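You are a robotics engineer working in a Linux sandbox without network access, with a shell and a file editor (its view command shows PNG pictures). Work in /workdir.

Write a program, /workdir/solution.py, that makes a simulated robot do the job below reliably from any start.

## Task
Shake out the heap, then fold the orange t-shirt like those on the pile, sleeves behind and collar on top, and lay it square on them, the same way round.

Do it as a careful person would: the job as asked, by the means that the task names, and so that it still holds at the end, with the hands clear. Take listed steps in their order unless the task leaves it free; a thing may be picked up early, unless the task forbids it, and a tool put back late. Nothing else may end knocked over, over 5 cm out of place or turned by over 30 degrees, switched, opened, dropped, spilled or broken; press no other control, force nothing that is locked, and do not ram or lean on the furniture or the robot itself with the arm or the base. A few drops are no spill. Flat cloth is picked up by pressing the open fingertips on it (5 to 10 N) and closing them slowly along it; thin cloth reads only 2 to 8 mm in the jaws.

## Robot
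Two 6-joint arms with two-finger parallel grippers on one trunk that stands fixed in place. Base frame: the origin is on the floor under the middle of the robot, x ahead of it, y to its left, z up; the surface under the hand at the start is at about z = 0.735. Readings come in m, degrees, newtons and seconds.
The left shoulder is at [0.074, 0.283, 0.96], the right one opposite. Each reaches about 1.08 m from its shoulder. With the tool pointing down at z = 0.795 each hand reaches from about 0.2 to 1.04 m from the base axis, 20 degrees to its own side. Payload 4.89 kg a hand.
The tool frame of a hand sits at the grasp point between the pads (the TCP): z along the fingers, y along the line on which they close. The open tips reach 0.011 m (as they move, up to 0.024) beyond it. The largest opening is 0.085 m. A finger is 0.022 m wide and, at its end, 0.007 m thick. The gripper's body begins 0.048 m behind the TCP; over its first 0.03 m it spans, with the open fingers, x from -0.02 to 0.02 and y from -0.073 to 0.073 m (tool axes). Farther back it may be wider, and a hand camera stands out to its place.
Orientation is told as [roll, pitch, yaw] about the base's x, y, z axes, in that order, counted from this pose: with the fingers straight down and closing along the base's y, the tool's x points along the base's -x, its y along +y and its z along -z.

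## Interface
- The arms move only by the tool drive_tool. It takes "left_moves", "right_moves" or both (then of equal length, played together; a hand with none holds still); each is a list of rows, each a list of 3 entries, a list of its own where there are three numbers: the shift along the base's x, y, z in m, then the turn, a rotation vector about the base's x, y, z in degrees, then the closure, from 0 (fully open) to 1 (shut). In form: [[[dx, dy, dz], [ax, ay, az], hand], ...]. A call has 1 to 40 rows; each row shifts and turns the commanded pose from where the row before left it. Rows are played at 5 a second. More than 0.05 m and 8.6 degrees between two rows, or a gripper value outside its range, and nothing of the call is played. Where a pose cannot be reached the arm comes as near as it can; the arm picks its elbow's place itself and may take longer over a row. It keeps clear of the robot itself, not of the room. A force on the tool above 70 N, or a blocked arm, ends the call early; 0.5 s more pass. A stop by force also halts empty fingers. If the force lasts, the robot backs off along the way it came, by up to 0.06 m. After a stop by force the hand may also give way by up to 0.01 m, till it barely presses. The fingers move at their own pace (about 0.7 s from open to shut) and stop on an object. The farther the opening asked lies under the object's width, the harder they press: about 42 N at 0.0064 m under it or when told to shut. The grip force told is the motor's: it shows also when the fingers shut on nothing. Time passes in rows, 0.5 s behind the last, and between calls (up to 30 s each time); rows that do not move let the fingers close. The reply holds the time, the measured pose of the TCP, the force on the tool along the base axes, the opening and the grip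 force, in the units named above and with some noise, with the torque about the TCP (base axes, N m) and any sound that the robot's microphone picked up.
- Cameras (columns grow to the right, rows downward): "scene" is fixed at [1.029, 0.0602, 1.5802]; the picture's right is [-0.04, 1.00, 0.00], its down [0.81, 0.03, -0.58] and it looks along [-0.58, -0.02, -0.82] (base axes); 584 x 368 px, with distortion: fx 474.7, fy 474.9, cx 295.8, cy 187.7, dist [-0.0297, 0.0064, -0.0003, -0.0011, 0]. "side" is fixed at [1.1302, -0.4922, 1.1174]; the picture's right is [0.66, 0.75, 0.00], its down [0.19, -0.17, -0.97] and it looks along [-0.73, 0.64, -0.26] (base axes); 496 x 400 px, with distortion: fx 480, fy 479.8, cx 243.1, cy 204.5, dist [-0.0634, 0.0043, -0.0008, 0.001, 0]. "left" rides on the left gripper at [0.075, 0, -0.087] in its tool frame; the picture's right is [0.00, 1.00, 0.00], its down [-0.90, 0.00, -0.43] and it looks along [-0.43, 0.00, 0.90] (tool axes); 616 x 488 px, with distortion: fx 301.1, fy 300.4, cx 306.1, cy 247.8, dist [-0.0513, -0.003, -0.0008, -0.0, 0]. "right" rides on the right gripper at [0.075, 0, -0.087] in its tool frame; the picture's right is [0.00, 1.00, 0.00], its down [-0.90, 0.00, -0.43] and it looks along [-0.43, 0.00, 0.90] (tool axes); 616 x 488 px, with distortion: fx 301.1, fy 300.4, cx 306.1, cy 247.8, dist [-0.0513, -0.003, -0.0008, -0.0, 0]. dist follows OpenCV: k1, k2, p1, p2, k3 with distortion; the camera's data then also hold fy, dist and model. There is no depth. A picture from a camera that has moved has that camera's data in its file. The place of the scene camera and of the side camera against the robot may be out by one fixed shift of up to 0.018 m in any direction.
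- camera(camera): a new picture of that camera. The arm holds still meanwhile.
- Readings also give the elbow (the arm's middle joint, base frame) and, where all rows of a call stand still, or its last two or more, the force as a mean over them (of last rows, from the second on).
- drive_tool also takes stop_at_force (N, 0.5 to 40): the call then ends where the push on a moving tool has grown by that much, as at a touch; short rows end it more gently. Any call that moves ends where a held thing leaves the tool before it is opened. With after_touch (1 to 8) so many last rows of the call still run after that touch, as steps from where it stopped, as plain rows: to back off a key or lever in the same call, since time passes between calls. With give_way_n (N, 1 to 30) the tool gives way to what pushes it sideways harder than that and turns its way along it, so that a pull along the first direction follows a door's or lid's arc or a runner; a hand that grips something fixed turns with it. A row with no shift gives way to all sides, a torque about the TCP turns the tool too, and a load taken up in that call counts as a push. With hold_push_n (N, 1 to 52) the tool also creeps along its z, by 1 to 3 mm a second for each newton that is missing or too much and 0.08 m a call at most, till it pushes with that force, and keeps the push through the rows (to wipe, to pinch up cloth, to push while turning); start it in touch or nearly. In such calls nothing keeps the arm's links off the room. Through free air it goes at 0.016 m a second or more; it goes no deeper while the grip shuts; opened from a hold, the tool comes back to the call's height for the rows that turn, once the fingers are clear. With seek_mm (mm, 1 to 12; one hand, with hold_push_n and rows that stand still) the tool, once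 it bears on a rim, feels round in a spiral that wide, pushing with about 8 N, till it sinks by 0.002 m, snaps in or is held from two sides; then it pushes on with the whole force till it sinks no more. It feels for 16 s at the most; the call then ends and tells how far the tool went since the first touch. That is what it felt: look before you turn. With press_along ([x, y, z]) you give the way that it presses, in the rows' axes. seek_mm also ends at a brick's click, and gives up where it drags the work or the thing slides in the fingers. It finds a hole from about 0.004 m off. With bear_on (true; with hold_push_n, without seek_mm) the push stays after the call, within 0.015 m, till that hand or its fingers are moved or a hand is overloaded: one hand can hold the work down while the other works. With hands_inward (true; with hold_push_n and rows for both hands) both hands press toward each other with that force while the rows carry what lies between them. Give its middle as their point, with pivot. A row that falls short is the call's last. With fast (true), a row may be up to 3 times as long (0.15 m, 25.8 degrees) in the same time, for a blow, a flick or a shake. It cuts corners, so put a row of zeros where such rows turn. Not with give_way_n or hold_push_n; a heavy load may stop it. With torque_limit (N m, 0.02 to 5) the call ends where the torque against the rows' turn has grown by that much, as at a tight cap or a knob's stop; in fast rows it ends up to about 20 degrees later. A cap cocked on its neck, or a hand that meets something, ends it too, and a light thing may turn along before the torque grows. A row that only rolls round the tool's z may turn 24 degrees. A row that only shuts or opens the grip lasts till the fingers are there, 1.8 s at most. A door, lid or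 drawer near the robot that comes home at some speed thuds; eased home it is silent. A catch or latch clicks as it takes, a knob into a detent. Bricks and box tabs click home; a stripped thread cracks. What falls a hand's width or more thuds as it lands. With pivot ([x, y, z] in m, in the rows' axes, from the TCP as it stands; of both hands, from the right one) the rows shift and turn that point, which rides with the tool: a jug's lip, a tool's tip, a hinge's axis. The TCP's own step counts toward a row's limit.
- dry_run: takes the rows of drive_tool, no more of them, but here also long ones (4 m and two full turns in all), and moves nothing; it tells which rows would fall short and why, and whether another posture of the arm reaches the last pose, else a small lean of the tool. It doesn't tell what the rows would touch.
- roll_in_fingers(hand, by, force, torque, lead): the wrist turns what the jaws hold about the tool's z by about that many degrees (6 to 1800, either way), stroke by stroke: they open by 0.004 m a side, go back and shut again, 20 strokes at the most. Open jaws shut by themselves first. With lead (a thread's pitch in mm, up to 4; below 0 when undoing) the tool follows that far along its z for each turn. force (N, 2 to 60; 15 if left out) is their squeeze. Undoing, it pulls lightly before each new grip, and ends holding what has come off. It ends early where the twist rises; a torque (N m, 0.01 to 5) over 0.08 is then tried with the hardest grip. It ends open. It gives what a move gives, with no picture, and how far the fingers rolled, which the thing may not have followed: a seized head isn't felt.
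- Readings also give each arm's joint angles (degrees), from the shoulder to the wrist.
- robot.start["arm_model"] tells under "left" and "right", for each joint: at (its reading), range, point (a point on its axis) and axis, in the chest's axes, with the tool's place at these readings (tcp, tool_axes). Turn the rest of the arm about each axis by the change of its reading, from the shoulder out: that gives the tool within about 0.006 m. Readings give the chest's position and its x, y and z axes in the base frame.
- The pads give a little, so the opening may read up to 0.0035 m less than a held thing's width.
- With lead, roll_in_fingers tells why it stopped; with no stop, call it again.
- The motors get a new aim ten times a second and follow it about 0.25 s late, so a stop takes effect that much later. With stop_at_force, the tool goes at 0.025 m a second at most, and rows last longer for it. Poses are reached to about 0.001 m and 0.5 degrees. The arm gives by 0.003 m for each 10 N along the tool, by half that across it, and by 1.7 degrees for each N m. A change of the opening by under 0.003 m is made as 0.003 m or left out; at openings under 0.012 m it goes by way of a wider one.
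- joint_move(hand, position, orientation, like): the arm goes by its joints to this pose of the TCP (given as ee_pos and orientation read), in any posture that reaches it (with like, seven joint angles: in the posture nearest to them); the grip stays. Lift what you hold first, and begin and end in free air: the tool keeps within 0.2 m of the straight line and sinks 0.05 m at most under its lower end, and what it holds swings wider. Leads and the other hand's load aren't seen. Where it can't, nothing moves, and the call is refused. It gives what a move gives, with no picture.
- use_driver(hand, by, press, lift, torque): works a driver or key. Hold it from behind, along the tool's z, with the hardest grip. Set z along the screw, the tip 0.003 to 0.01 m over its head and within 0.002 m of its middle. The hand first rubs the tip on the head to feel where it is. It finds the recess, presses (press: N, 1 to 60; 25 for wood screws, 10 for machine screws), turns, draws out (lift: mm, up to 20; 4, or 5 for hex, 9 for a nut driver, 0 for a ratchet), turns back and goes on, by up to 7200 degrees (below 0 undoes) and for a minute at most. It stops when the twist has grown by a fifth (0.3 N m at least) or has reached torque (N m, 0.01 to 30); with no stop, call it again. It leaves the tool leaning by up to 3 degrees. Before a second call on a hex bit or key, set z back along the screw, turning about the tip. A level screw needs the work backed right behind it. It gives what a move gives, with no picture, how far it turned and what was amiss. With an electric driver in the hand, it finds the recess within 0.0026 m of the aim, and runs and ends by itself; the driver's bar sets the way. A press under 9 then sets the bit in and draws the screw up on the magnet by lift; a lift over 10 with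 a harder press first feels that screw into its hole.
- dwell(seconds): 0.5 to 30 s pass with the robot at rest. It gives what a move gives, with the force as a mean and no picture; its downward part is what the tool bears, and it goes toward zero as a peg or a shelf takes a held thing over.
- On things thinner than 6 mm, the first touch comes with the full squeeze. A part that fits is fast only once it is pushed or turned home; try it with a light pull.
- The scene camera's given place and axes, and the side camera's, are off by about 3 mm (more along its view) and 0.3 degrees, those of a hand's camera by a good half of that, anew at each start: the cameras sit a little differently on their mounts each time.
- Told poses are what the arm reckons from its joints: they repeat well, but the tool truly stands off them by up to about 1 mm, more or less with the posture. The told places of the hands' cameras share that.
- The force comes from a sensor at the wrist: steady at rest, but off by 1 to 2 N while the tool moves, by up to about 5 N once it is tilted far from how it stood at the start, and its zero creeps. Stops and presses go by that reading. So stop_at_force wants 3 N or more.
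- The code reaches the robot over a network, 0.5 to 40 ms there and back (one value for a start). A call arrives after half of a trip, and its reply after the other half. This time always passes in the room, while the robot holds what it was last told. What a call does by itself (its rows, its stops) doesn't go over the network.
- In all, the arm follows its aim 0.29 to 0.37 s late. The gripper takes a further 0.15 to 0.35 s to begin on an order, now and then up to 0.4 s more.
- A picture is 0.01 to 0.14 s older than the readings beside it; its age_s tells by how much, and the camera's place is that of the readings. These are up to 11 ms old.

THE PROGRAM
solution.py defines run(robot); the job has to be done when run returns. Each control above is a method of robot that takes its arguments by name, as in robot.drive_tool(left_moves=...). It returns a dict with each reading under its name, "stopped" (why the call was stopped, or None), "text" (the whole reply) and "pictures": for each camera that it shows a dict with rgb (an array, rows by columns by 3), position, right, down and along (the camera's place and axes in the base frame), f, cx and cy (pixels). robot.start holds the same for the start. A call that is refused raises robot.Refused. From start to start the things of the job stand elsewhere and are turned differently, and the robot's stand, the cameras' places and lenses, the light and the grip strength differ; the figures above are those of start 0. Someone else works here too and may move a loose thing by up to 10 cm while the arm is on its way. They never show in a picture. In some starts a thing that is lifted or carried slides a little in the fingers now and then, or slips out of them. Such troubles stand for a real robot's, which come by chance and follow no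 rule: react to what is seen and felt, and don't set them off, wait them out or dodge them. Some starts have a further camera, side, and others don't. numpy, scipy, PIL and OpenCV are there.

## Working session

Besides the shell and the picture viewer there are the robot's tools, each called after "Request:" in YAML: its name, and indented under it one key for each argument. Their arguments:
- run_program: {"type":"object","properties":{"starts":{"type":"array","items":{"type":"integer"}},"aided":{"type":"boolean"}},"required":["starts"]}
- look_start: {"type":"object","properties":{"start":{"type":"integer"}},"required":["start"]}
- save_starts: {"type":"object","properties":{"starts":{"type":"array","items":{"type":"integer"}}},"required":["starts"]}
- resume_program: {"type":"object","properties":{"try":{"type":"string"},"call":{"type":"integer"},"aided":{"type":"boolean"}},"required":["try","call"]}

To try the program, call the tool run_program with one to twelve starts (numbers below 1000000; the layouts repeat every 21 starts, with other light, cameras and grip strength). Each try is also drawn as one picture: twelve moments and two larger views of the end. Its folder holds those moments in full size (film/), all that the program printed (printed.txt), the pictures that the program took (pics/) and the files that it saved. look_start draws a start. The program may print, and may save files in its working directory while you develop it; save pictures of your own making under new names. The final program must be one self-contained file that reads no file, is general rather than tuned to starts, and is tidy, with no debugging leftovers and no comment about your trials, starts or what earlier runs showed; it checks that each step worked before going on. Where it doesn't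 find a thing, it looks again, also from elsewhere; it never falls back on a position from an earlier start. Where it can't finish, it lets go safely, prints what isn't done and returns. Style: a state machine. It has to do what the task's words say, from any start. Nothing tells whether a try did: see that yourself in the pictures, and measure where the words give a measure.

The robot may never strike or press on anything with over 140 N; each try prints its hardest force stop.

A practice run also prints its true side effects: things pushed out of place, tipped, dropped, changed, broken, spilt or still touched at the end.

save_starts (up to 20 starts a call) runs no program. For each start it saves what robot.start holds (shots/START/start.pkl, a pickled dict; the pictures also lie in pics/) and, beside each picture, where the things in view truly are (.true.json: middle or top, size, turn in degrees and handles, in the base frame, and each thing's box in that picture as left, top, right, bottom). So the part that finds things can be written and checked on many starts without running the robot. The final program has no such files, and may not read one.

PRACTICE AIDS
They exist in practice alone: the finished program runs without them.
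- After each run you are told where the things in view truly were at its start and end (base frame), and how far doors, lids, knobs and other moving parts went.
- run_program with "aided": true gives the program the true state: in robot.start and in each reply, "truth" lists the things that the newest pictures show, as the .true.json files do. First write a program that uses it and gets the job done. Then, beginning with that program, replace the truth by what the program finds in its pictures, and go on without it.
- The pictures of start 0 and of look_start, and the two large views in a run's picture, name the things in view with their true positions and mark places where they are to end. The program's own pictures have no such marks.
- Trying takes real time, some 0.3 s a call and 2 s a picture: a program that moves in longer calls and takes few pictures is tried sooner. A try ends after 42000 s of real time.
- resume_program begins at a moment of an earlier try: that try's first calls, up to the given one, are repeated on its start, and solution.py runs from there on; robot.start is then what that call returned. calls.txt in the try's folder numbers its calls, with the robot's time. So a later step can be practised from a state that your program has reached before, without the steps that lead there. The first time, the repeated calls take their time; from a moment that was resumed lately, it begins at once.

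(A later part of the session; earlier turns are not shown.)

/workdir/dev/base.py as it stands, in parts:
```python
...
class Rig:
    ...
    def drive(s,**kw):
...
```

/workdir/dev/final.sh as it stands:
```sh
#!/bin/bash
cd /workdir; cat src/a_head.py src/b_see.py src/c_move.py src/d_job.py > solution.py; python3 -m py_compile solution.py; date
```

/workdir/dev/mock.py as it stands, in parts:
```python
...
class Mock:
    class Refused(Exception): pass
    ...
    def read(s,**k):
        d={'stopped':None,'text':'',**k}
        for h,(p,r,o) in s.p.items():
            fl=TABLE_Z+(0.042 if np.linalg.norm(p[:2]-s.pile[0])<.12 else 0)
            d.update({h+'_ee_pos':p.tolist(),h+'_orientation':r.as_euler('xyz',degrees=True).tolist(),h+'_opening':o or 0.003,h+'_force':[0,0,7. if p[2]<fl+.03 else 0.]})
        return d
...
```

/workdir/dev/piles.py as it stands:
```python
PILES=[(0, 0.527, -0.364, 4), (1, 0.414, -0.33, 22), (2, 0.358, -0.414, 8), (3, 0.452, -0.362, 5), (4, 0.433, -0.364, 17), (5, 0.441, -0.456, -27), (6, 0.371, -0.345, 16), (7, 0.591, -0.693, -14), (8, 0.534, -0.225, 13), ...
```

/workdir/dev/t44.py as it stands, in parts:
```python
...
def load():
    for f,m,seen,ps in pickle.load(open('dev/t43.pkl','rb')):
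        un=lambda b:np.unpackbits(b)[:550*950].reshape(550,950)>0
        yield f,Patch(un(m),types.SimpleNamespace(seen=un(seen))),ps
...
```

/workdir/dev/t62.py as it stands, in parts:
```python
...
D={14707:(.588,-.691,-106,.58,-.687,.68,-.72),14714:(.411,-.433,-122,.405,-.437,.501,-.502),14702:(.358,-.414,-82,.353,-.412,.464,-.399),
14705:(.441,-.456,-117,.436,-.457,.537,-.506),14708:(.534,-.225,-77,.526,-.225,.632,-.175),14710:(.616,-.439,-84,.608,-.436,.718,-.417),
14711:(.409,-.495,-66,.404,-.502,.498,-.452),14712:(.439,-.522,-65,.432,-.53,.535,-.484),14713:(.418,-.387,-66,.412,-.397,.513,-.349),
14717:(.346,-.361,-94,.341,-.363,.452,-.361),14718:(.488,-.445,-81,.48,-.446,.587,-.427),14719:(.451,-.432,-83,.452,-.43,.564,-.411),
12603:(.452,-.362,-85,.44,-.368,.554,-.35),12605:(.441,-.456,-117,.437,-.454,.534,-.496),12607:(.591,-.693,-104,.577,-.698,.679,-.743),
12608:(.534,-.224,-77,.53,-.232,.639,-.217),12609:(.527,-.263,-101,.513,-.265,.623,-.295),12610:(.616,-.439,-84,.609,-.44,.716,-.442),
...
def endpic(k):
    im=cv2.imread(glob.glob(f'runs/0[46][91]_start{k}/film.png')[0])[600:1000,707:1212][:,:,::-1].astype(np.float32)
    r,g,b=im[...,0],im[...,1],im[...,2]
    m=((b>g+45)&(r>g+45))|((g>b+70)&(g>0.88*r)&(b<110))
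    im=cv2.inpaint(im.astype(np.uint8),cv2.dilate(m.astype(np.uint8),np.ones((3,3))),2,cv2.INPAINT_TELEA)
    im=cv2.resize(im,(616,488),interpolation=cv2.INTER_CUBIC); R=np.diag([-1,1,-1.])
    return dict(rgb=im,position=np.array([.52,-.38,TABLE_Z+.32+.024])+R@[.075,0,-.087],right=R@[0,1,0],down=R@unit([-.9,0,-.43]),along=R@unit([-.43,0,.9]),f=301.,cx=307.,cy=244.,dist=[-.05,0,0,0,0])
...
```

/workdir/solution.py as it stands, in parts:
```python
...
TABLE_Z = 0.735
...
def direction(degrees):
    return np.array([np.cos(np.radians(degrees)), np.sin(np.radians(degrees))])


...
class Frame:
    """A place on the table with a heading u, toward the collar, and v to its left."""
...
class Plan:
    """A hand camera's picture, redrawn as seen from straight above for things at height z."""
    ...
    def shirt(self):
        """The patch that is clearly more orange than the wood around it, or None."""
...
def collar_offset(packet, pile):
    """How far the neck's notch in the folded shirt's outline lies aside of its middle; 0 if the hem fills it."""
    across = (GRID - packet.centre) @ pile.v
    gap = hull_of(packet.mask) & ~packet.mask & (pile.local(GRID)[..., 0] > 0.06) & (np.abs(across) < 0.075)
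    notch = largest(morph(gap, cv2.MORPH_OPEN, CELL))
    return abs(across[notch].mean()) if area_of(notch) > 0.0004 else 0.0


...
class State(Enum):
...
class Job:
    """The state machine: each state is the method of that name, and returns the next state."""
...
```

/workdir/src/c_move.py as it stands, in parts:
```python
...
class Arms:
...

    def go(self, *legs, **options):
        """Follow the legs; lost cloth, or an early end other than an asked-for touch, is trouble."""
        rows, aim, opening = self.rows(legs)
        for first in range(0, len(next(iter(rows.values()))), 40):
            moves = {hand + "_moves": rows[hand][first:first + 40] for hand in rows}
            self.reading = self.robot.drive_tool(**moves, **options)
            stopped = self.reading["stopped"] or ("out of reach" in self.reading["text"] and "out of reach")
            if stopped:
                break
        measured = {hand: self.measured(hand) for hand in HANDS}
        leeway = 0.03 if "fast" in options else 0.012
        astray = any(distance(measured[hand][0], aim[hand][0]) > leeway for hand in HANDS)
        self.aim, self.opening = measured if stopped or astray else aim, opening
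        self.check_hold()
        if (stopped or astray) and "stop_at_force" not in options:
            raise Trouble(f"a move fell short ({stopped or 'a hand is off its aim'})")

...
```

```bash
cd /workdir; cat > dev/t63.py <<'E'
exec(open('dev/t62.py').read().split("if __name__=='__main__'")[0])
import importlib.util
spec=importlib.util.spec_from_file_location('sol','/workdir/solution.py'); sol=importlib.util.module_from_spec(spec); sys.modules['sol']=sol; spec.loader.exec_module(sol)
for k,(x,y,a,mx,my,cx,cy) in D.items():
    F=sol.Frame((x,y),sol.direction(a+90)); s=sol.Plan(endpic(k),sol.PACKET_RIM_Z).shirt()
    if not s: print(k,'none'); continue
    print(k,'true',round(abs((np.array([cx-mx,cy-my]))@F.v)*1000),'seen',round(sol.collar_offset(s,F)*1000))
E
python3 dev/t63.py; cp solution.py dev/final_064.py; rm -rf dev/src_v10; cp -r src dev/src_v10
```

```text
14707 true 4 seen 0
14714 true 4 seen 7
14702 true 3 seen 3
14705 true 2 seen 4
14708 true 25 seen 17
14710 true 7 seen 13
14711 true 7 seen 14
14712 true 2 seen 5
14713 true 3 seen 4
14717 true 10 seen 8
14718 true 2 seen 8
14719 true 5 seen 9
12603 true 8 seen 6
12605 true 7 seen 8
12607 true 19 seen 0
12608 true 10 seen 19
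12609 true 8 seen 13
12610 true 13 seen 15
12611 true 7 seen 0
12612 true 4 seen 6
12613 true 21 seen 20
12614 true 6 seen 4
12616 true 1 seen 9
12620 true 9 seen 11
```

Request:
run_program:
  starts: [16807,16808,16800,16801,16803,16804,16806,16809,16813,16815,16816,16820]

```text
start 16807: the program ran to its end; ended at 220 s after 145 calls; force stops 0; side effects: none; picture: runs/064_start16807/film.png
truly, at the start (base frame, m): orange t-shirt middle [0.791, -0.29, 0.767], its own corners (two of the hem, then the upper outer ends) [[0.798, -0.211, 0.736], [0.795, -0.284, 0.736], [0.686, -0.325, 0.736], [0.875, -0.247, 0.736]], the middle of its top edge [0.756, -0.37, 0.74], 21% lying open; folded blue t-shirt middle [0.591, -0.693, 0.766], turned -104.0 degrees; folded grey t-shirt middle [0.59, -0.701, 0.745], turned -105.0 degrees
truly, at the end (base frame, m): orange t-shirt middle [0.578, -0.69, 0.789], its own corners (two of the hem, then the upper outer ends) [[0.675, -0.683, 0.785], [0.658, -0.744, 0.781], [0.594, -0.708, 0.806], [0.622, -0.695, 0.785]], the middle of its top edge [0.682, -0.733, 0.778], 27% lying open; folded blue t-shirt middle [0.588, -0.691, 0.766], turned -106.0 degrees
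The shirt lies folded on the pile.

start 16808: the program ran to its end; ended at 572 s after 326 calls; force stops 0; side effects: none; picture: runs/064_start16808/film.png
truly, at the start (base frame, m): orange t-shirt middle [0.726, 0.048, 0.767], its own corners (two of the hem, then the upper outer ends) [[0.725, 0.127, 0.736], [0.73, 0.054, 0.736], [0.626, 0.002, 0.736], [0.805, 0.099, 0.736]], the middle of its top edge [0.7, -0.035, 0.74], 20% lying open; folded blue t-shirt middle [0.534, -0.225, 0.766], turned -77.0 degrees; folded grey t-shirt middle [0.538, -0.223, 0.745], turned -79.0 degrees
truly, at the end (base frame, m): orange t-shirt middle [0.525, -0.226, 0.789], its own corners (two of the hem, then the upper outer ends) [[0.605, -0.149, 0.781], [0.626, -0.243, 0.78], [0.574, -0.246, 0.802], [0.578, -0.208, 0.781]], the middle of its top edge [0.632, -0.207, 0.778], 27% lying open; folded blue t-shirt middle [0.534, -0.225, 0.766], turned -77.0 degrees; folded grey t-shirt middle [0.538, -0.223, 0.745], turned -79.0 degrees
FOLD_LEFT: a move fell short (out of reach).
The folded shirt is not neat enough, going by the pile showing.
SHAKE_OUT: the shirt seems to have been moved.
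The shirt lies folded on the pile.

start 16800: the program ran to its end; ended at 230 s after 142 calls; force stops 0; side effects: none; picture: runs/064_start16800/film.png
truly, at the start (base frame, m): orange t-shirt middle [0.716, -0.04, 0.767], its own corners (two of the hem, then the upper outer ends) [[0.717, 0.039, 0.736], [0.72, -0.033, 0.736], [0.614, -0.082, 0.736], [0.797, 0.009, 0.736]], the middle of its top edge [0.687, -0.122, 0.74], 21% lying open; folded blue t-shirt middle [0.527, -0.364, 0.766], turned -86.0 degrees; folded grey t-shirt middle [0.532, -0.366, 0.745], turned -87.0 degrees
truly, at the end (base frame, m): orange t-shirt middle [0.518, -0.367, 0.789], its own corners (two of the hem, then the upper outer ends) [[0.615, -0.331, 0.781], [0.614, -0.385, 0.781], [0.563, -0.317, 0.786], [0.566, -0.399, 0.791]], the middle of its top edge [0.632, -0.36, 0.778], 26% lying open; folded blue t-shirt middle [0.527, -0.364, 0.766], turned -86.0 degrees; folded grey t-shirt middle [0.532, -0.366, 0.745], turned -87.0 degrees
SHAKE_OUT: the controller broke the call off; the robot may have moved.
RECOVER: a move fell short (a hand is off its aim).
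The shirt lies folded on the pile.

start 16801: the program ran to its end; ended at 165 s after 97 calls; force stops 0; side effects: none; picture: runs/064_start16801/film.png
truly, at the start (base frame, m): orange t-shirt middle [0.569, -0.038, 0.767], its own corners (two of the hem, then the upper outer ends) [[0.541, 0.036, 0.736], [0.57, -0.031, 0.736], [0.49, -0.115, 0.736], [0.626, 0.037, 0.736]], the middle of its top edge [0.572, -0.125, 0.74], 21% lying open; folded blue t-shirt middle [0.414, -0.33, 0.766], turned -68.0 degrees; folded grey t-shirt middle [0.417, -0.334, 0.745], turned -70.0 degrees
truly, at the end (base frame, m): orange t-shirt middle [0.407, -0.335, 0.79], its own corners (two of the hem, then the upper outer ends) [[0.483, -0.275, 0.782], [0.508, -0.329, 0.783], [0.446, -0.328, 0.793], [0.444, -0.328, 0.795]], the middle of its top edge [0.511, -0.292, 0.778], 26% lying open; folded blue t-shirt middle [0.414, -0.33, 0.766], turned -68.0 degrees; folded grey t-shirt middle [0.417, -0.334, 0.745], turned -70.0 degrees
The shirt lies folded on the pile.

start 16803: the program ran to its end; ended at 142 s after 87 calls; force stops 0; side effects: none; picture: runs/064_start16803/film.png
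truly, at the start (base frame, m): orange t-shirt middle [0.664, 0.061, 0.767], its own corners (two of the hem, then the upper outer ends) [[0.64, 0.137, 0.736], [0.666, 0.069, 0.736], [0.58, -0.011, 0.736], [0.725, 0.133, 0.736]], the middle of its top edge [0.662, -0.026, 0.74], 21% lying open; folded blue t-shirt middle [0.452, -0.362, 0.766], turned -85.0 degrees; folded grey t-shirt middle [0.457, -0.364, 0.745], turned -86.0 degrees
truly, at the end (base frame, m): orange t-shirt middle [0.446, -0.368, 0.789], its own corners (two of the hem, then the upper outer ends) [[0.542, -0.326, 0.782], [0.548, -0.406, 0.782], [0.494, -0.393, 0.793], [0.484, -0.375, 0.79]], the middle of its top edge [0.555, -0.343, 0.78], 27% lying open; folded blue t-shirt middle [0.452, -0.362, 0.766], turned -85.0 degrees; folded grey t-shirt middle [0.457, -0.364, 0.745], turned -86.0 degrees
The shirt lies folded on the pile.

start 16804: the program ran to its end; ended at 145 s after 84 calls; force stops 0; side effects: none; picture: runs/064_start16804/film.png
truly, at the start (base frame, m): orange t-shirt middle [0.582, -0.082, 0.767], its own corners (two of the hem, then the upper outer ends) [[0.605, -0.006, 0.736], [0.587, -0.077, 0.736], [0.472, -0.095, 0.736], [0.673, -0.057, 0.736]], the middle of its top edge [0.532, -0.153, 0.74], 21% lying open; folded blue t-shirt middle [0.433, -0.364, 0.766], turned -73.0 degrees; folded grey t-shirt middle [0.437, -0.366, 0.745], turned -74.0 degrees
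truly, at the end (base frame, m): orange t-shirt middle [0.425, -0.37, 0.79], its own corners (two of the hem, then the upper outer ends) [[0.501, -0.311, 0.783], [0.509, -0.382, 0.783], [0.469, -0.335, 0.783], [0.459, -0.38, 0.794]], the middle of its top edge [0.531, -0.322, 0.778], 27% lying open; folded blue t-shirt middle [0.433, -0.364, 0.766], turned -73.0 degrees; folded grey t-shirt middle [0.437, -0.366, 0.745], turned -74.0 degrees
The shirt lies folded on the pile.

start 16806: the program ran to its end; ended at 152 s after 97 calls; force stops 0; side effects: none; picture: runs/064_start16806/film.png
truly, at the start (base frame, m): orange t-shirt middle [0.52, 0.031, 0.767], its own corners (two of the hem, then the upper outer ends) [[0.523, 0.11, 0.736], [0.524, 0.037, 0.736], [0.417, -0.008, 0.736], [0.602, 0.078, 0.736]], the middle of its top edge [0.489, -0.05, 0.74], 21% lying open; folded blue t-shirt middle [0.371, -0.345, 0.766], turned -74.0 degrees; folded grey t-shirt middle [0.375, -0.345, 0.745], turned -75.0 degrees
truly, at the end (base frame, m): orange t-shirt middle [0.368, -0.348, 0.789], its own corners (two of the hem, then the upper outer ends) [[0.443, -0.289, 0.782], [0.462, -0.354, 0.785], [0.4, -0.296, 0.789], [0.425, -0.367, 0.79]], the middle of its top edge [0.479, -0.315, 0.778], 27% lying open; folded blue t-shirt middle [0.371, -0.345, 0.766], turned -74.0 degrees; folded grey t-shirt middle [0.375, -0.345, 0.745], turned -75.0 degrees
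The shirt lies folded on the pile.

start 16809: the program ran to its end; ended at 165 s after 98 calls; force stops 0; side effects: none; picture: runs/064_start16809/film.png
truly, at the start (base frame, m): orange t-shirt middle [0.747, 0.008, 0.767], its own corners (two of the hem, then the upper outer ends) [[0.775, 0.083, 0.736], [0.753, 0.013, 0.736], [0.637, 0.003, 0.736], [0.84, 0.027, 0.736]], the middle of its top edge [0.693, -0.059, 0.74], 20% lying open; folded blue t-shirt middle [0.527, -0.263, 0.766], turned -101.0 degrees; folded grey t-shirt middle [0.527, -0.274, 0.745], turned -102.0 degrees
truly, at the end (base frame, m): orange t-shirt middle [0.517, -0.263, 0.791], its own corners (two of the hem, then the upper outer ends) [[0.61, -0.252, 0.781], [0.589, -0.322, 0.782], [0.567, -0.288, 0.8], [0.549, -0.246, 0.79]], the middle of its top edge [0.629, -0.284, 0.778], 27% lying open; folded blue t-shirt middle [0.527, -0.263, 0.766], turned -101.0 degrees; folded grey t-shirt middle [0.527, -0.274, 0.745], turned -102.0 degrees
The shirt lies folded on the pile.

start 16813: the program ran to its end; ended at 145 s after 87 calls; force stops 0; side effects: none; picture: runs/064_start16813/film.png
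truly, at the start (base frame, m): orange t-shirt middle [0.535, -0.016, 0.767], its own corners (two of the hem, then the upper outer ends) [[0.551, 0.062, 0.736], [0.54, -0.011, 0.736], [0.427, -0.039, 0.736], [0.624, 0.018, 0.736]], the middle of its top edge [0.492, -0.092, 0.74], 21% lying open; folded blue t-shirt middle [0.418, -0.387, 0.766], turned -66.0 degrees; folded grey t-shirt middle [0.421, -0.393, 0.745], turned -67.0 degrees
truly, at the end (base frame, m): orange t-shirt middle [0.412, -0.388, 0.79], its own corners (two of the hem, then the upper outer ends) [[0.487, -0.32, 0.784], [0.499, -0.38, 0.781], [0.491, -0.372, 0.797], [0.453, -0.353, 0.785]], the middle of its top edge [0.507, -0.328, 0.778], 27% lying open; folded blue t-shirt middle [0.418, -0.387, 0.766], turned -66.0 degrees; folded grey t-shirt middle [0.421, -0.393, 0.745], turned -67.0 degrees
The shirt lies folded on the pile.

start 16815: the program ran to its end; ended at 143 s after 90 calls; force stops 0; side effects: none; picture: runs/064_start16815/film.png
truly, at the start (base frame, m): orange t-shirt middle [0.67, -0.108, 0.767], its own corners (two of the hem, then the upper outer ends) [[0.655, -0.03, 0.736], [0.672, -0.101, 0.736], [0.578, -0.169, 0.736], [0.739, -0.044, 0.736]], the middle of its top edge [0.658, -0.194, 0.74], 21% lying open; folded blue t-shirt middle [0.509, -0.371, 0.766], turned -101.0 degrees; folded grey t-shirt middle [0.508, -0.382, 0.745], turned -103.0 degrees
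truly, at the end (base frame, m): orange t-shirt middle [0.501, -0.373, 0.789], its own corners (two of the hem, then the upper outer ends) [[0.6, -0.355, 0.782], [0.588, -0.427, 0.78], [0.54, -0.407, 0.8], [0.554, -0.353, 0.786]], the middle of its top edge [0.61, -0.388, 0.779], 26% lying open; folded blue t-shirt middle [0.508, -0.371, 0.766], turned -101.0 degrees; folded grey t-shirt middle [0.508, -0.382, 0.745], turned -103.0 degrees
The shirt lies folded on the pile.

start 16816: the program ran to its end; ended at 157 s after 101 calls; force stops 0; side effects: none; picture: runs/064_start16816/film.png
truly, at the start (base frame, m): orange t-shirt middle [0.632, 0.066, 0.767], its own corners (two of the hem, then the upper outer ends) [[0.637, 0.145, 0.736], [0.636, 0.072, 0.736], [0.528, 0.029, 0.736], [0.715, 0.111, 0.736]], the middle of its top edge [0.599, -0.015, 0.74], 21% lying open; folded blue t-shirt middle [0.383, -0.368, 0.766], turned -57.0 degrees; folded grey t-shirt middle [0.386, -0.375, 0.745], turned -58.0 degrees
truly, at the end (base frame, m): orange t-shirt middle [0.382, -0.372, 0.79], its own corners (two of the hem, then the upper outer ends) [[0.423, -0.274, 0.78], [0.472, -0.36, 0.787], [0.42, -0.336, 0.782], [0.411, -0.313, 0.784]], the middle of its top edge [0.481, -0.309, 0.778], 28% lying open; folded blue t-shirt middle [0.383, -0.368, 0.766], turned -57.0 degrees; folded grey t-shirt middle [0.386, -0.375, 0.745], turned -58.0 degrees
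The shirt lies folded on the pile.

start 16820: the program ran to its end; ended at 161 s after 101 calls; force stops 0; side effects: none; picture: runs/064_start16820/film.png
truly, at the start (base frame, m): orange t-shirt middle [0.646, 0.04, 0.767], its own corners (two of the hem, then the upper outer ends) [[0.645, 0.12, 0.736], [0.65, 0.047, 0.736], [0.545, -0.004, 0.736], [0.726, 0.092, 0.736]], the middle of its top edge [0.62, -0.042, 0.74], 21% lying open; folded blue t-shirt middle [0.515, -0.377, 0.766], turned -89.0 degrees; folded grey t-shirt middle [0.517, -0.381, 0.745], turned -90.0 degrees
truly, at the end (base frame, m): orange t-shirt middle [0.503, -0.377, 0.79], its own corners (two of the hem, then the upper outer ends) [[0.599, -0.327, 0.782], [0.605, -0.43, 0.782], [0.509, -0.38, 0.795], [0.542, -0.359, 0.789]], the middle of its top edge [0.614, -0.381, 0.778], 27% lying open; folded blue t-shirt middle [0.515, -0.377, 0.766], turned -89.0 degrees; folded grey t-shirt middle [0.517, -0.381, 0.745], turned -90.0 degrees
The shirt lies folded on the pile.
```

```bash
cd /workdir; cmp solution.py dev/final_064.py && echo same; python3 - <<'E'
import json
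T=json.load(open('dev/truth_piles.json'))
T.update({"16807":[.588,-.691,-106],"16808":[.534,-.225,-77],"16800":[.527,-.364,-86],"16801":[.414,-.33,-68],"16803":[.452,-.362,-85],"16804":[.433,-.364,-73],"16806":[.371,-.345,-74],"16809":[.527,-.263,-101],"16813":[.418,-.387,-66],"16815":[.508,-.371,-101],"16816":[.383,-.368,-57],"16820":[.515,-.377,-89]})
json.dump(T,open('dev/truth_piles.json','w'))
E
ls runs/064_start16807 runs/064_start16807/pics | head -20; python3 dev/meas.py $(cd runs; ls -d 064_*)
```

```text
same
runs/064_start16807:
calls.txt
film
film.png
pics
printed.txt
solution.py

runs/064_start16807/pics:
000_left.json
000_left.png
000_right.json
000_right.png
000_scene.json
000_scene.png
000_side.json
000_side.png
003_left.json
003_left.png
004_right.json
064_start16800 size [227. 187.] d [7. 4.] edges(+out) fold/right [-1.  6.] collar/left [ 8. -3.] {'its size and': 0.35, 'the pile sho': 0.0, 'cloth sticki': 0.62, 'its squarene': 0.68, 'its collar b': 0.04, 'its front be': 0.08}
064_start16801 size [229. 179.] d [ 9. -4.] edges(+out) fold/right [-2. -4.] collar/left [11. -0.] {'its size and': 0.44, 'the pile sho': 0.0, 'cloth sticki': 0.82, 'its squarene': 0.65, 'its collar b': 0.02, 'its front be': 0.17}
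064_start16803 size [230. 186.] d [10.  3.] edges(+out) fold/right [-1.  7.] collar/left [11. -4.] {'its size and': 0.51, 'the pile sho': 0.0, 'cloth sticki': 0.54, 'its squarene': 0.7, 'its collar b': 0.51, 'its front be': 0.31}
064_start16804 size [230. 187.] d [10.  4.] edges(+out) fold/right [1. 2.] collar/left [9. 2.] {'its size and': 0.46, 'the pile sho': 0.0, 'cloth sticki': 0.72, 'its squarene': 0.69, 'its collar b': 0.38, 'its front be': 0.33}
064_start16806 size [231. 180.] d [11. -3.] edges(+out) fold/right [ 1. -2.] collar/left [10. -1.] {'its size and': 0.49, 'the pile sho': 0.0, 'cloth sticki': 0.34, 'its squarene': 0.54, 'its collar b': 0.15, 'its front be': 0.21}
064_start16807 size [234. 188.] d [14.  5.] edges(+out) fold/right [4. 3.] collar/left [10.  2.] {'its size and': 0.57, 'the pile sho': 0.0, 'cloth sticki': 0.52, 'its squarene': 0.6, 'its collar b': 0.48, 'its front be': 0.17}
064_start16808 size [225. 191.] d [5. 8.] edges(+out) fold/right [ 3. -0.] collar/left [2. 8.] {'its size and': 0.4, 'the pile sho': 0.0, 'cloth sticki': 0.67, 'its squarene': 0.67, 'its collar b': 0.24, 'its front be': 0.51}
064_start16809 size [231. 179.] d [11. -4.] edges(+out) fold/right [6. 3.] collar/left [ 5. -7.] {'its size and': 0.52, 'the pile sho': 0.0, 'cloth sticki': 0.31, 'its squarene': 0.55, 'its collar b': 0.16, 'its front be': 0.28}
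064_start16813 size [230. 188.] d [10.  5.] edges(+out) fold/right [-1. -0.] collar/left [11.  5.] {'its size and': 0.49, 'the pile sho': 0.0, 'cloth sticki': 0.59, 'its squarene': 0.73, 'its collar b': 0.59, 'its front be': 0.13}
064_start16815 size [232. 183.] d [12. -0.] edges(+out) fold/right [2. 5.] collar/left [10. -5.] {'its size and': 0.53, 'the pile sho': 0.0, 'cloth sticki': 0.51, 'its squarene': 0.68, 'its collar b': 0.25, 'its front be': 0.2}
064_start16816 size [234. 186.] d [14.  3.] edges(+out) fold/right [-3.  4.] collar/left [17. -1.] {'its size and': 0.64, 'the pile sho': 0.0, 'cloth sticki': 0.46, 'its squarene': 0.64, 'its collar b': 0.02, 'its front be': 0.23}
064_start16820 size [228. 183.] d [8. 0.] edges(+out) fold/right [ 6. -9.] collar/left [2. 9.] {'its size and': 0.44, 'the pile sho': 0.0, 'cloth sticki': 0.69, 'its squarene': 0.68, 'its collar b': 0.48, 'its front be': 0.26}
```

View /workdir/dev/o.png

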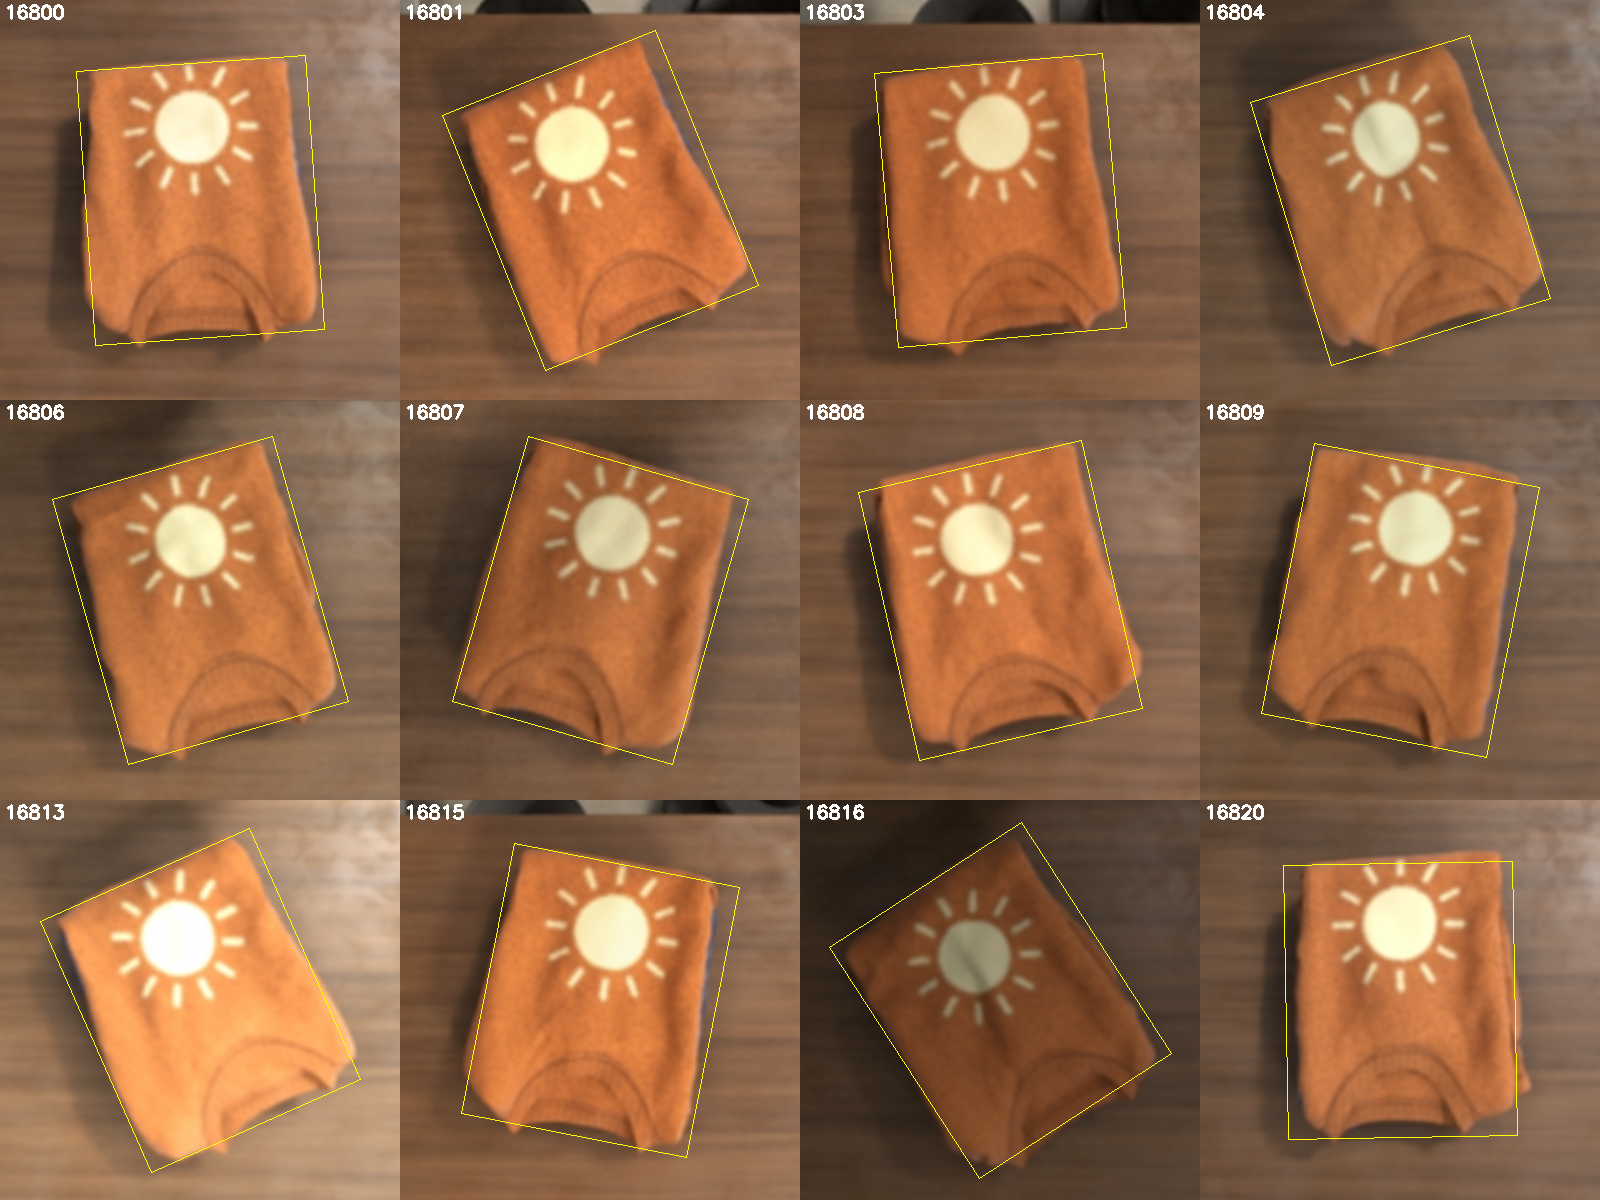

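```bash
cd /workdir; cat runs/064_start16800/printed.txt; echo; sed -n 1,60p runs/064_start16800/calls.txt | cut -c1-260
```

```text
SHAKE_OUT: the controller broke the call off; the robot may have moved.
RECOVER: a move fell short (a hand is off its aim).
The shirt lies folded on the pile.

1 0.1 s dry_run
2 2.1 s drive_tool
3 2.1 s camera
4 2.2 s camera
5 2.6 s camera
6 2.8 s dry_run
7 5.6 s drive_tool
8 5.7 s camera
9 6.0 s dry_run
10 10.1 s drive_tool
11 10.1 s camera
12 10.2 s camera
13 11.7 s drive_tool
14 13.2 s drive_tool
15 20.1 s drive_tool
16 20.1 s dry_run
17 23.2 s drive_tool
18 23.2 s camera
19 23.4 s dry_run
20 26.6 s drive_tool
21 26.6 s camera
22 27.0 s dry_run
23 29.8 s drive_tool
24 29.9 s camera
25 29.9 s camera
26 31.4 s drive_tool
27 33.0 s drive_tool
28 36.2 s drive_tool
29 41.8 s drive_tool
30 43.6 s drive_tool
31 47.8 s drive_tool
32 49.6 s drive_tool
33 49.7 s dry_run
34 52.5 s drive_tool
35 52.5 s camera
36 53.0 s dry_run
37 55.9 s drive_tool
38 55.9 s camera
39 56.0 s camera
40 57.5 s drive_tool
41 59.1 s drive_tool
42 62.5 s drive_tool
43 65.0 s drive_tool
44 66.8 s drive_tool
45 71.1 s drive_tool
46 72.9 s drive_tool
47 72.9 s dry_run
48 76.1 s drive_tool
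49 76.1 s camera
50 76.6 s dry_run
51 79.2 s drive_tool
52 79.2 s camera
53 79.3 s camera
54 80.8 s drive_tool
55 82.4 s drive_tool
56 85.9 s drive_tool
57 88.5 s drive_tool
58 90.4 s drive_tool
59 95.4 s drive_tool
60 97.4 s drive_tool
```

View /workdir/runs/064_start16800/film.png

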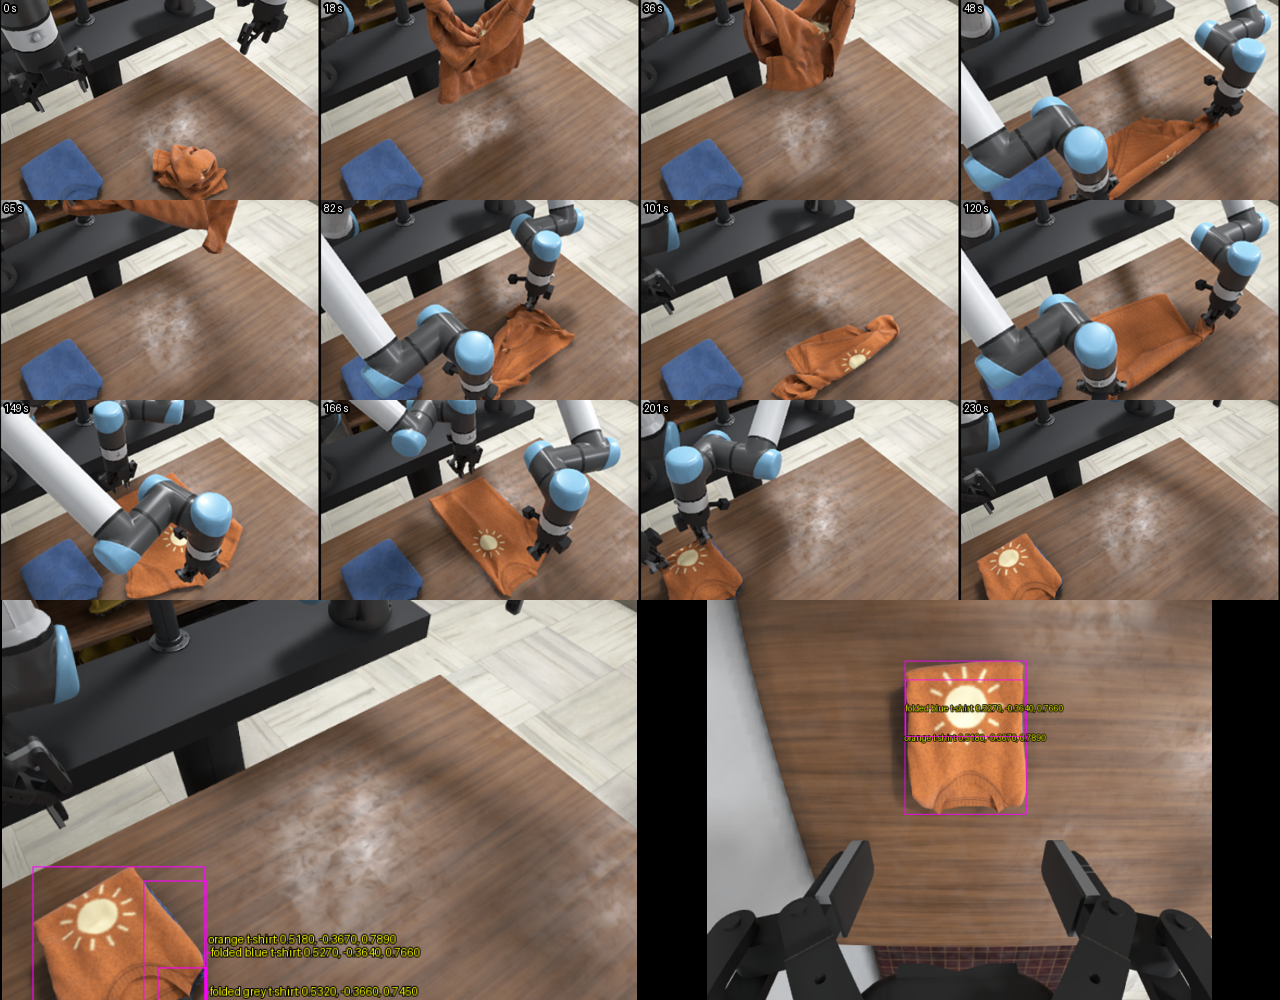

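```bash
cd /workdir; ls runs/064_start16800/film runs/064_start16800/pics | tr '\n' ' '; echo; wc -l runs/064_start16800/calls.txt; grep -l "broke the call" runs/*/printed.txt; for f in 011_left 012_right 018_left 018_right 021_left 021_right; do [ -f runs/064_start16800/pics/$f.json ] && echo $f $(cat runs/064_start16800/pics/$f.json | tr -d '\n ' | cut -c1-200); done
```

```text
runs/064_start16800/film: 00_0s.png 01_18s.png 02_36s.png 03_48s.png 04_65s.png 05_82s.png 06_101s.png 07_120s.png 08_149s.png 09_166s.png 10_201s.png 11_230s.png  runs/064_start16800/pics: 000_left.json 000_left.png 000_right.json 000_right.png 000_scene.json 000_scene.png 000_side.json 000_side.png 003_left.json 003_left.png 004_right.json 004_right.png 005_right.json 005_right.png 009_left.json 009_left.png 012_left.json 012_left.png 013_right.json 013_right.png 023_left.json 023_left.png 026_right.json 026_right.png 030_left.json 030_left.png 031_right.json 031_right.png 044_left.json 044_left.png 048_left.json 048_left.png 049_right.json 049_right.png 063_left.json 063_left.png 066_left.json 066_left.png 067_right.json 067_right.png 081_left.json 081_left.png 084_left.json 084_left.png 085_right.json 085_right.png 099_left.json 099_left.png 103_left.json 103_left.png 104_right.json 104_right.png 112_left.json 112_left.png 116_right.json 116_right.png 117_left.json 117_left.png 126_left.json 126_left.png 130_left.json 130_left.png 131_right.json 131_right.png 139_left.json 139_left.png 142_right.json 142_right.png 146_left.json 146_left.png 147_right.json 147_right.png 152_left.json 152_left.png 153_right.json 153_right.png 167_right.json 167_right.png 170_right.json 170_right.png 
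141 runs/064_start16800/calls.txt
runs/064_start16800/printed.txt
```

```bash
cd /workdir; python3 - <<'E'
p='src/c_move.py'; s=open(p).read()
old='''    def go(self, *legs, **options):
'''
new='''    def drive(self, **call):
        """The reading after a call; one that is refused or broken off counts as stopped, and is read afresh."""
        try:
            return self.robot.drive_tool(**call)
        except self.robot.Refused as refusal:
            return {**self.robot.dwell(seconds=0.5), "stopped": str(refusal)}

    def go(self, *legs, **options):
'''
assert s.count(old)==1
s=s.replace(old,new)
old='self.reading = self.robot.drive_tool(**moves, **options)'
assert s.count(old)==1
s=s.replace(old,'self.reading = self.drive(**moves, **options)')
open(p,'w').write(s)
E
dev/final.sh; awk 'length>120' solution.py; diff dev/final_064.py solution.py; cp solution.py dev/final_066.py
cat >> solution.py <<'E'


class Breaking:
    """Probe only: plays a call and then reports it as broken off."""

    def __init__(self, robot):
        self.r, self.n, self.z = robot, 0, 1.0

    def __getattr__(self, name):
        return getattr(self.r, name)

    def dwell(self, **k):
        d = self.r.dwell(**k)
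        print("dwell", d["left_ee_pos"], d["right_ee_pos"], d["left_opening"], d["stopped"])
        return d

    def drive_tool(self, **k):
        d = self.r.drive_tool(**k)
        z, before, shut = d["left_ee_pos"][2], self.z, d["left_opening"] < 0.015
        self.z = z
        print("drive", round(z - TABLE_Z, 3), round(d["right_ee_pos"][2] - TABLE_Z, 3), d["left_opening"], d["left_force"], d["stopped"])
        if self.n == 0 and shut and z > 1.2 and before < 0.9:
            self.n = 1
            raise self.r.Refused("fake break, high")
        if self.n == 1 and shut and z < 0.85 and before > 1.2 and self.shaken:
            self.n = 2
            raise self.r.Refused("fake break, low")
        self.shaken = "fast" in k
        return d


def run(robot):
    r = Breaking(robot)
    job = Job(r)
    inspect = job.inspect
    job.inspect = lambda: State.FINISH if r.n == 2 else inspect()
    job.run()
E
python3 -m py_compile solution.py
```

```text
543a544,550
>     def drive(self, **call):
>         """The reading after a call; one that is refused or broken off counts as stopped, and is read afresh."""
>         try:
>             return self.robot.drive_tool(**call)
>         except self.robot.Refused as refusal:
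>             return {**self.robot.dwell(seconds=0.5), "stopped": str(refusal)}
> 
549c556
<             self.reading = self.robot.drive_tool(**moves, **options)
---
>             self.reading = self.drive(**moves, **options)
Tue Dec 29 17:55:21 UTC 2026
```

View /workdir/runs/064_start16808/film.png

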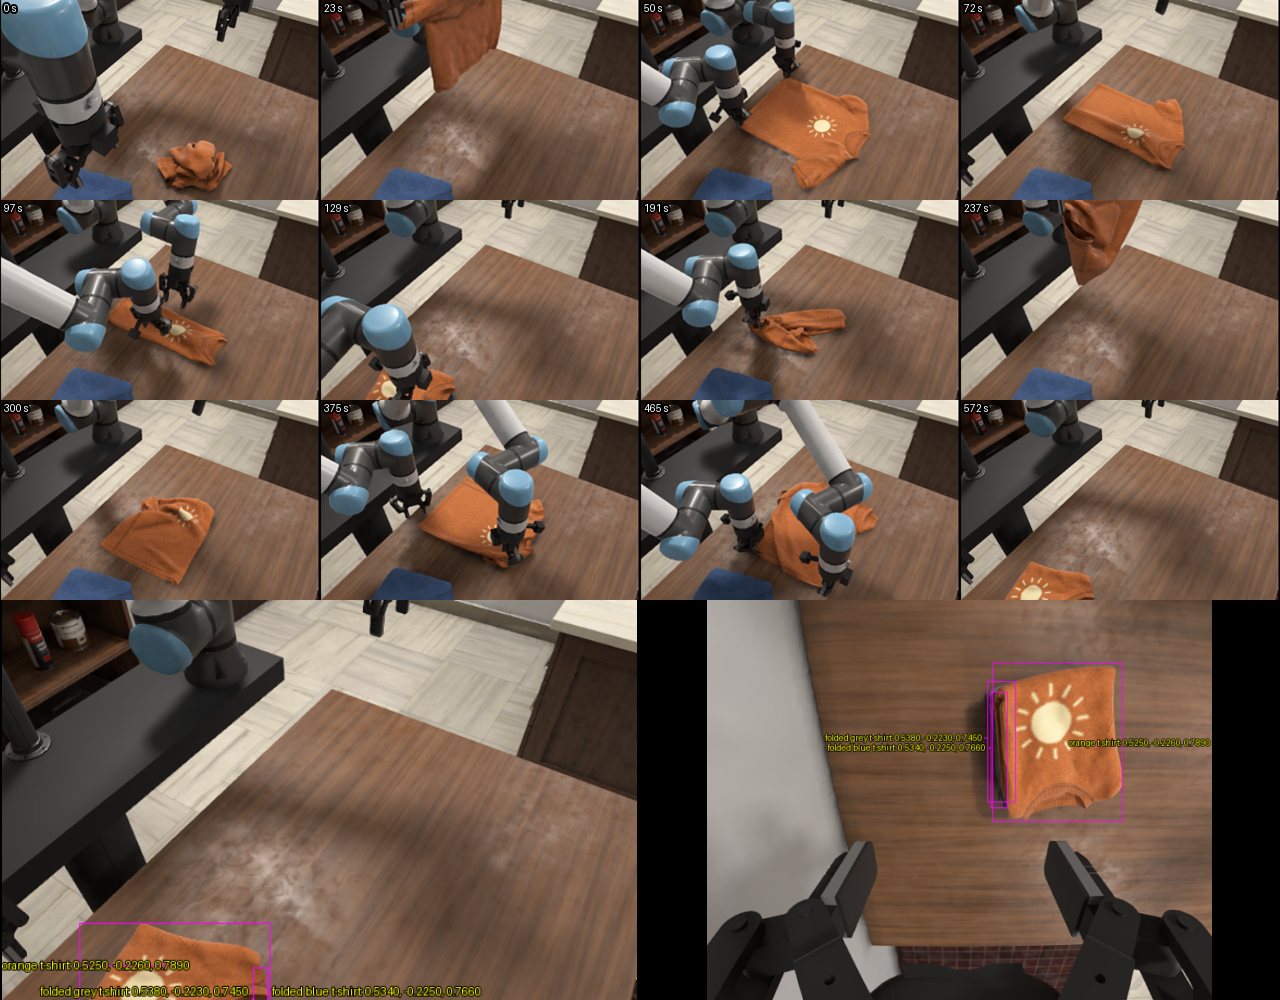

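Request:
resume_program:
  try: "064_start16803"
  call: 2

```text
start 16803: the program ran to its end; ended at 52 s after 39 calls; force stops 0; side effects: none; picture: runs/065_start16803/film.png
truly, at the start (base frame, m): orange t-shirt middle [0.664, 0.061, 0.767], its own corners (two of the hem, then the upper outer ends) [[0.64, 0.137, 0.736], [0.666, 0.069, 0.736], [0.58, -0.011, 0.736], [0.725, 0.133, 0.736]], the middle of its top edge [0.662, -0.026, 0.74], 21% lying open; folded blue t-shirt middle [0.452, -0.362, 0.766], turned -85.0 degrees; folded grey t-shirt middle [0.457, -0.364, 0.745], turned -86.0 degrees
truly, at the end (base frame, m): orange t-shirt middle [0.65, 0.011, 0.746], its own corners (two of the hem, then the upper outer ends) [[0.481, 0.193, 0.737], [0.45, -0.123, 0.742], [0.715, -0.15, 0.75], [0.737, 0.18, 0.75]], the middle of its top edge [0.694, -0.038, 0.737], 64% lying open; folded blue t-shirt middle [0.452, -0.362, 0.766], turned -85.0 degrees; folded grey t-shirt middle [0.457, -0.364, 0.745], turned -86.0 degrees
drive 0.499 0.5 0.0853 [-0.4, -0.2, 0.1] None
drive 0.32 0.344 0.0853 [0.0, 0.5, 1.2] None
drive 0.092 0.093 0.0416 [-0.2, -0.1, 0.4] None
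drive 0.026 0.025 0.0424 [-2.1, 0.2, 11.2] None
drive 0.027 0.025 0.0421 [-2.3, 0.5, 10.2] None
drive 0.029 0.028 0.0019 [-1.3, -1.9, 9.4] None
drive 0.544 0.544 0.0019 [0.0, -0.2, -0.5] None
dwell [0.5104, 0.1364, 1.2788] [0.51, -0.1152, 1.2792] 0.0019 None
SHAKE_OUT: a move fell short (fake break, high).
drive 0.052 0.052 0.0019 [-0.3, 0.1, 0.3] None
drive 0.101 0.102 0.04 [-0.2, -0.1, -0.8] None
drive 0.319 0.344 0.0853 [0.1, 0.3, 0.3] None
drive 0.091 0.092 0.0424 [-0.2, -0.1, 0.7] None
drive 0.027 0.028 0.0429 [-1.9, 0.2, 12.5] None
drive 0.027 0.028 0.0429 [-2.2, 0.9, 11.1] None
drive 0.027 0.028 0.0429 [-1.6, 0.5, 8.7] None
drive 0.029 0.03 0.0027 [-1.1, -1.1, 7.8] None
drive 0.543 0.544 0.0027 [0.5, -0.4, -0.8] None
drive 0.543 0.544 0.0027 [-0.1, -3.1, -0.4] stopped in row 2 (left hand): the force on the tool changed by as much as was asked; the commanded pose now lies on the row's line, as far along as the tool got
drive 0.548 0.547 0.0027 [-2.3, -1.8, 0.6] None
drive 0.065 0.065 0.0027 [-0.5, -0.8, 0.1] None
dwell [0.7103, 0.1917, 0.7996] [0.7097, -0.1694, 0.7989] 0.0027 None
SHAKE_OUT: a move fell short (fake break, low).
drive 0.115 0.114 0.0397 [-0.5, -0.2, -0.6] None
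drive 0.344 0.344 0.0853 [0.3, -0.2, -0.2] None
Not done: shaking the shirt out, folding it and laying it on the pile.
```

```bash
cd /workdir; dev/final.sh; cmp solution.py dev/final_066.py && echo restored; grep -c -i "probe\|fake" solution.py; rm -rf dev/src_v11; cp -r src dev/src_v11; python3 dev/mock.py 0 7 8 | cut -c1-140; ls -d runs/*start189* 2>/dev/null
```

```text
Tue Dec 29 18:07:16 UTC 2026
restored
0
The shirt lies folded on the pile.
0 111 45 shake_out spread fold_right fold_left stack
The shirt lies folded on the pile.
7 164 64 shake_out pull_nearer shake_out spread fold_right fold_left stack slide_pile stack slide_pile
The shirt lies folded on the pile.
8 112 45 shake_out spread fold_right fold_left stack
```

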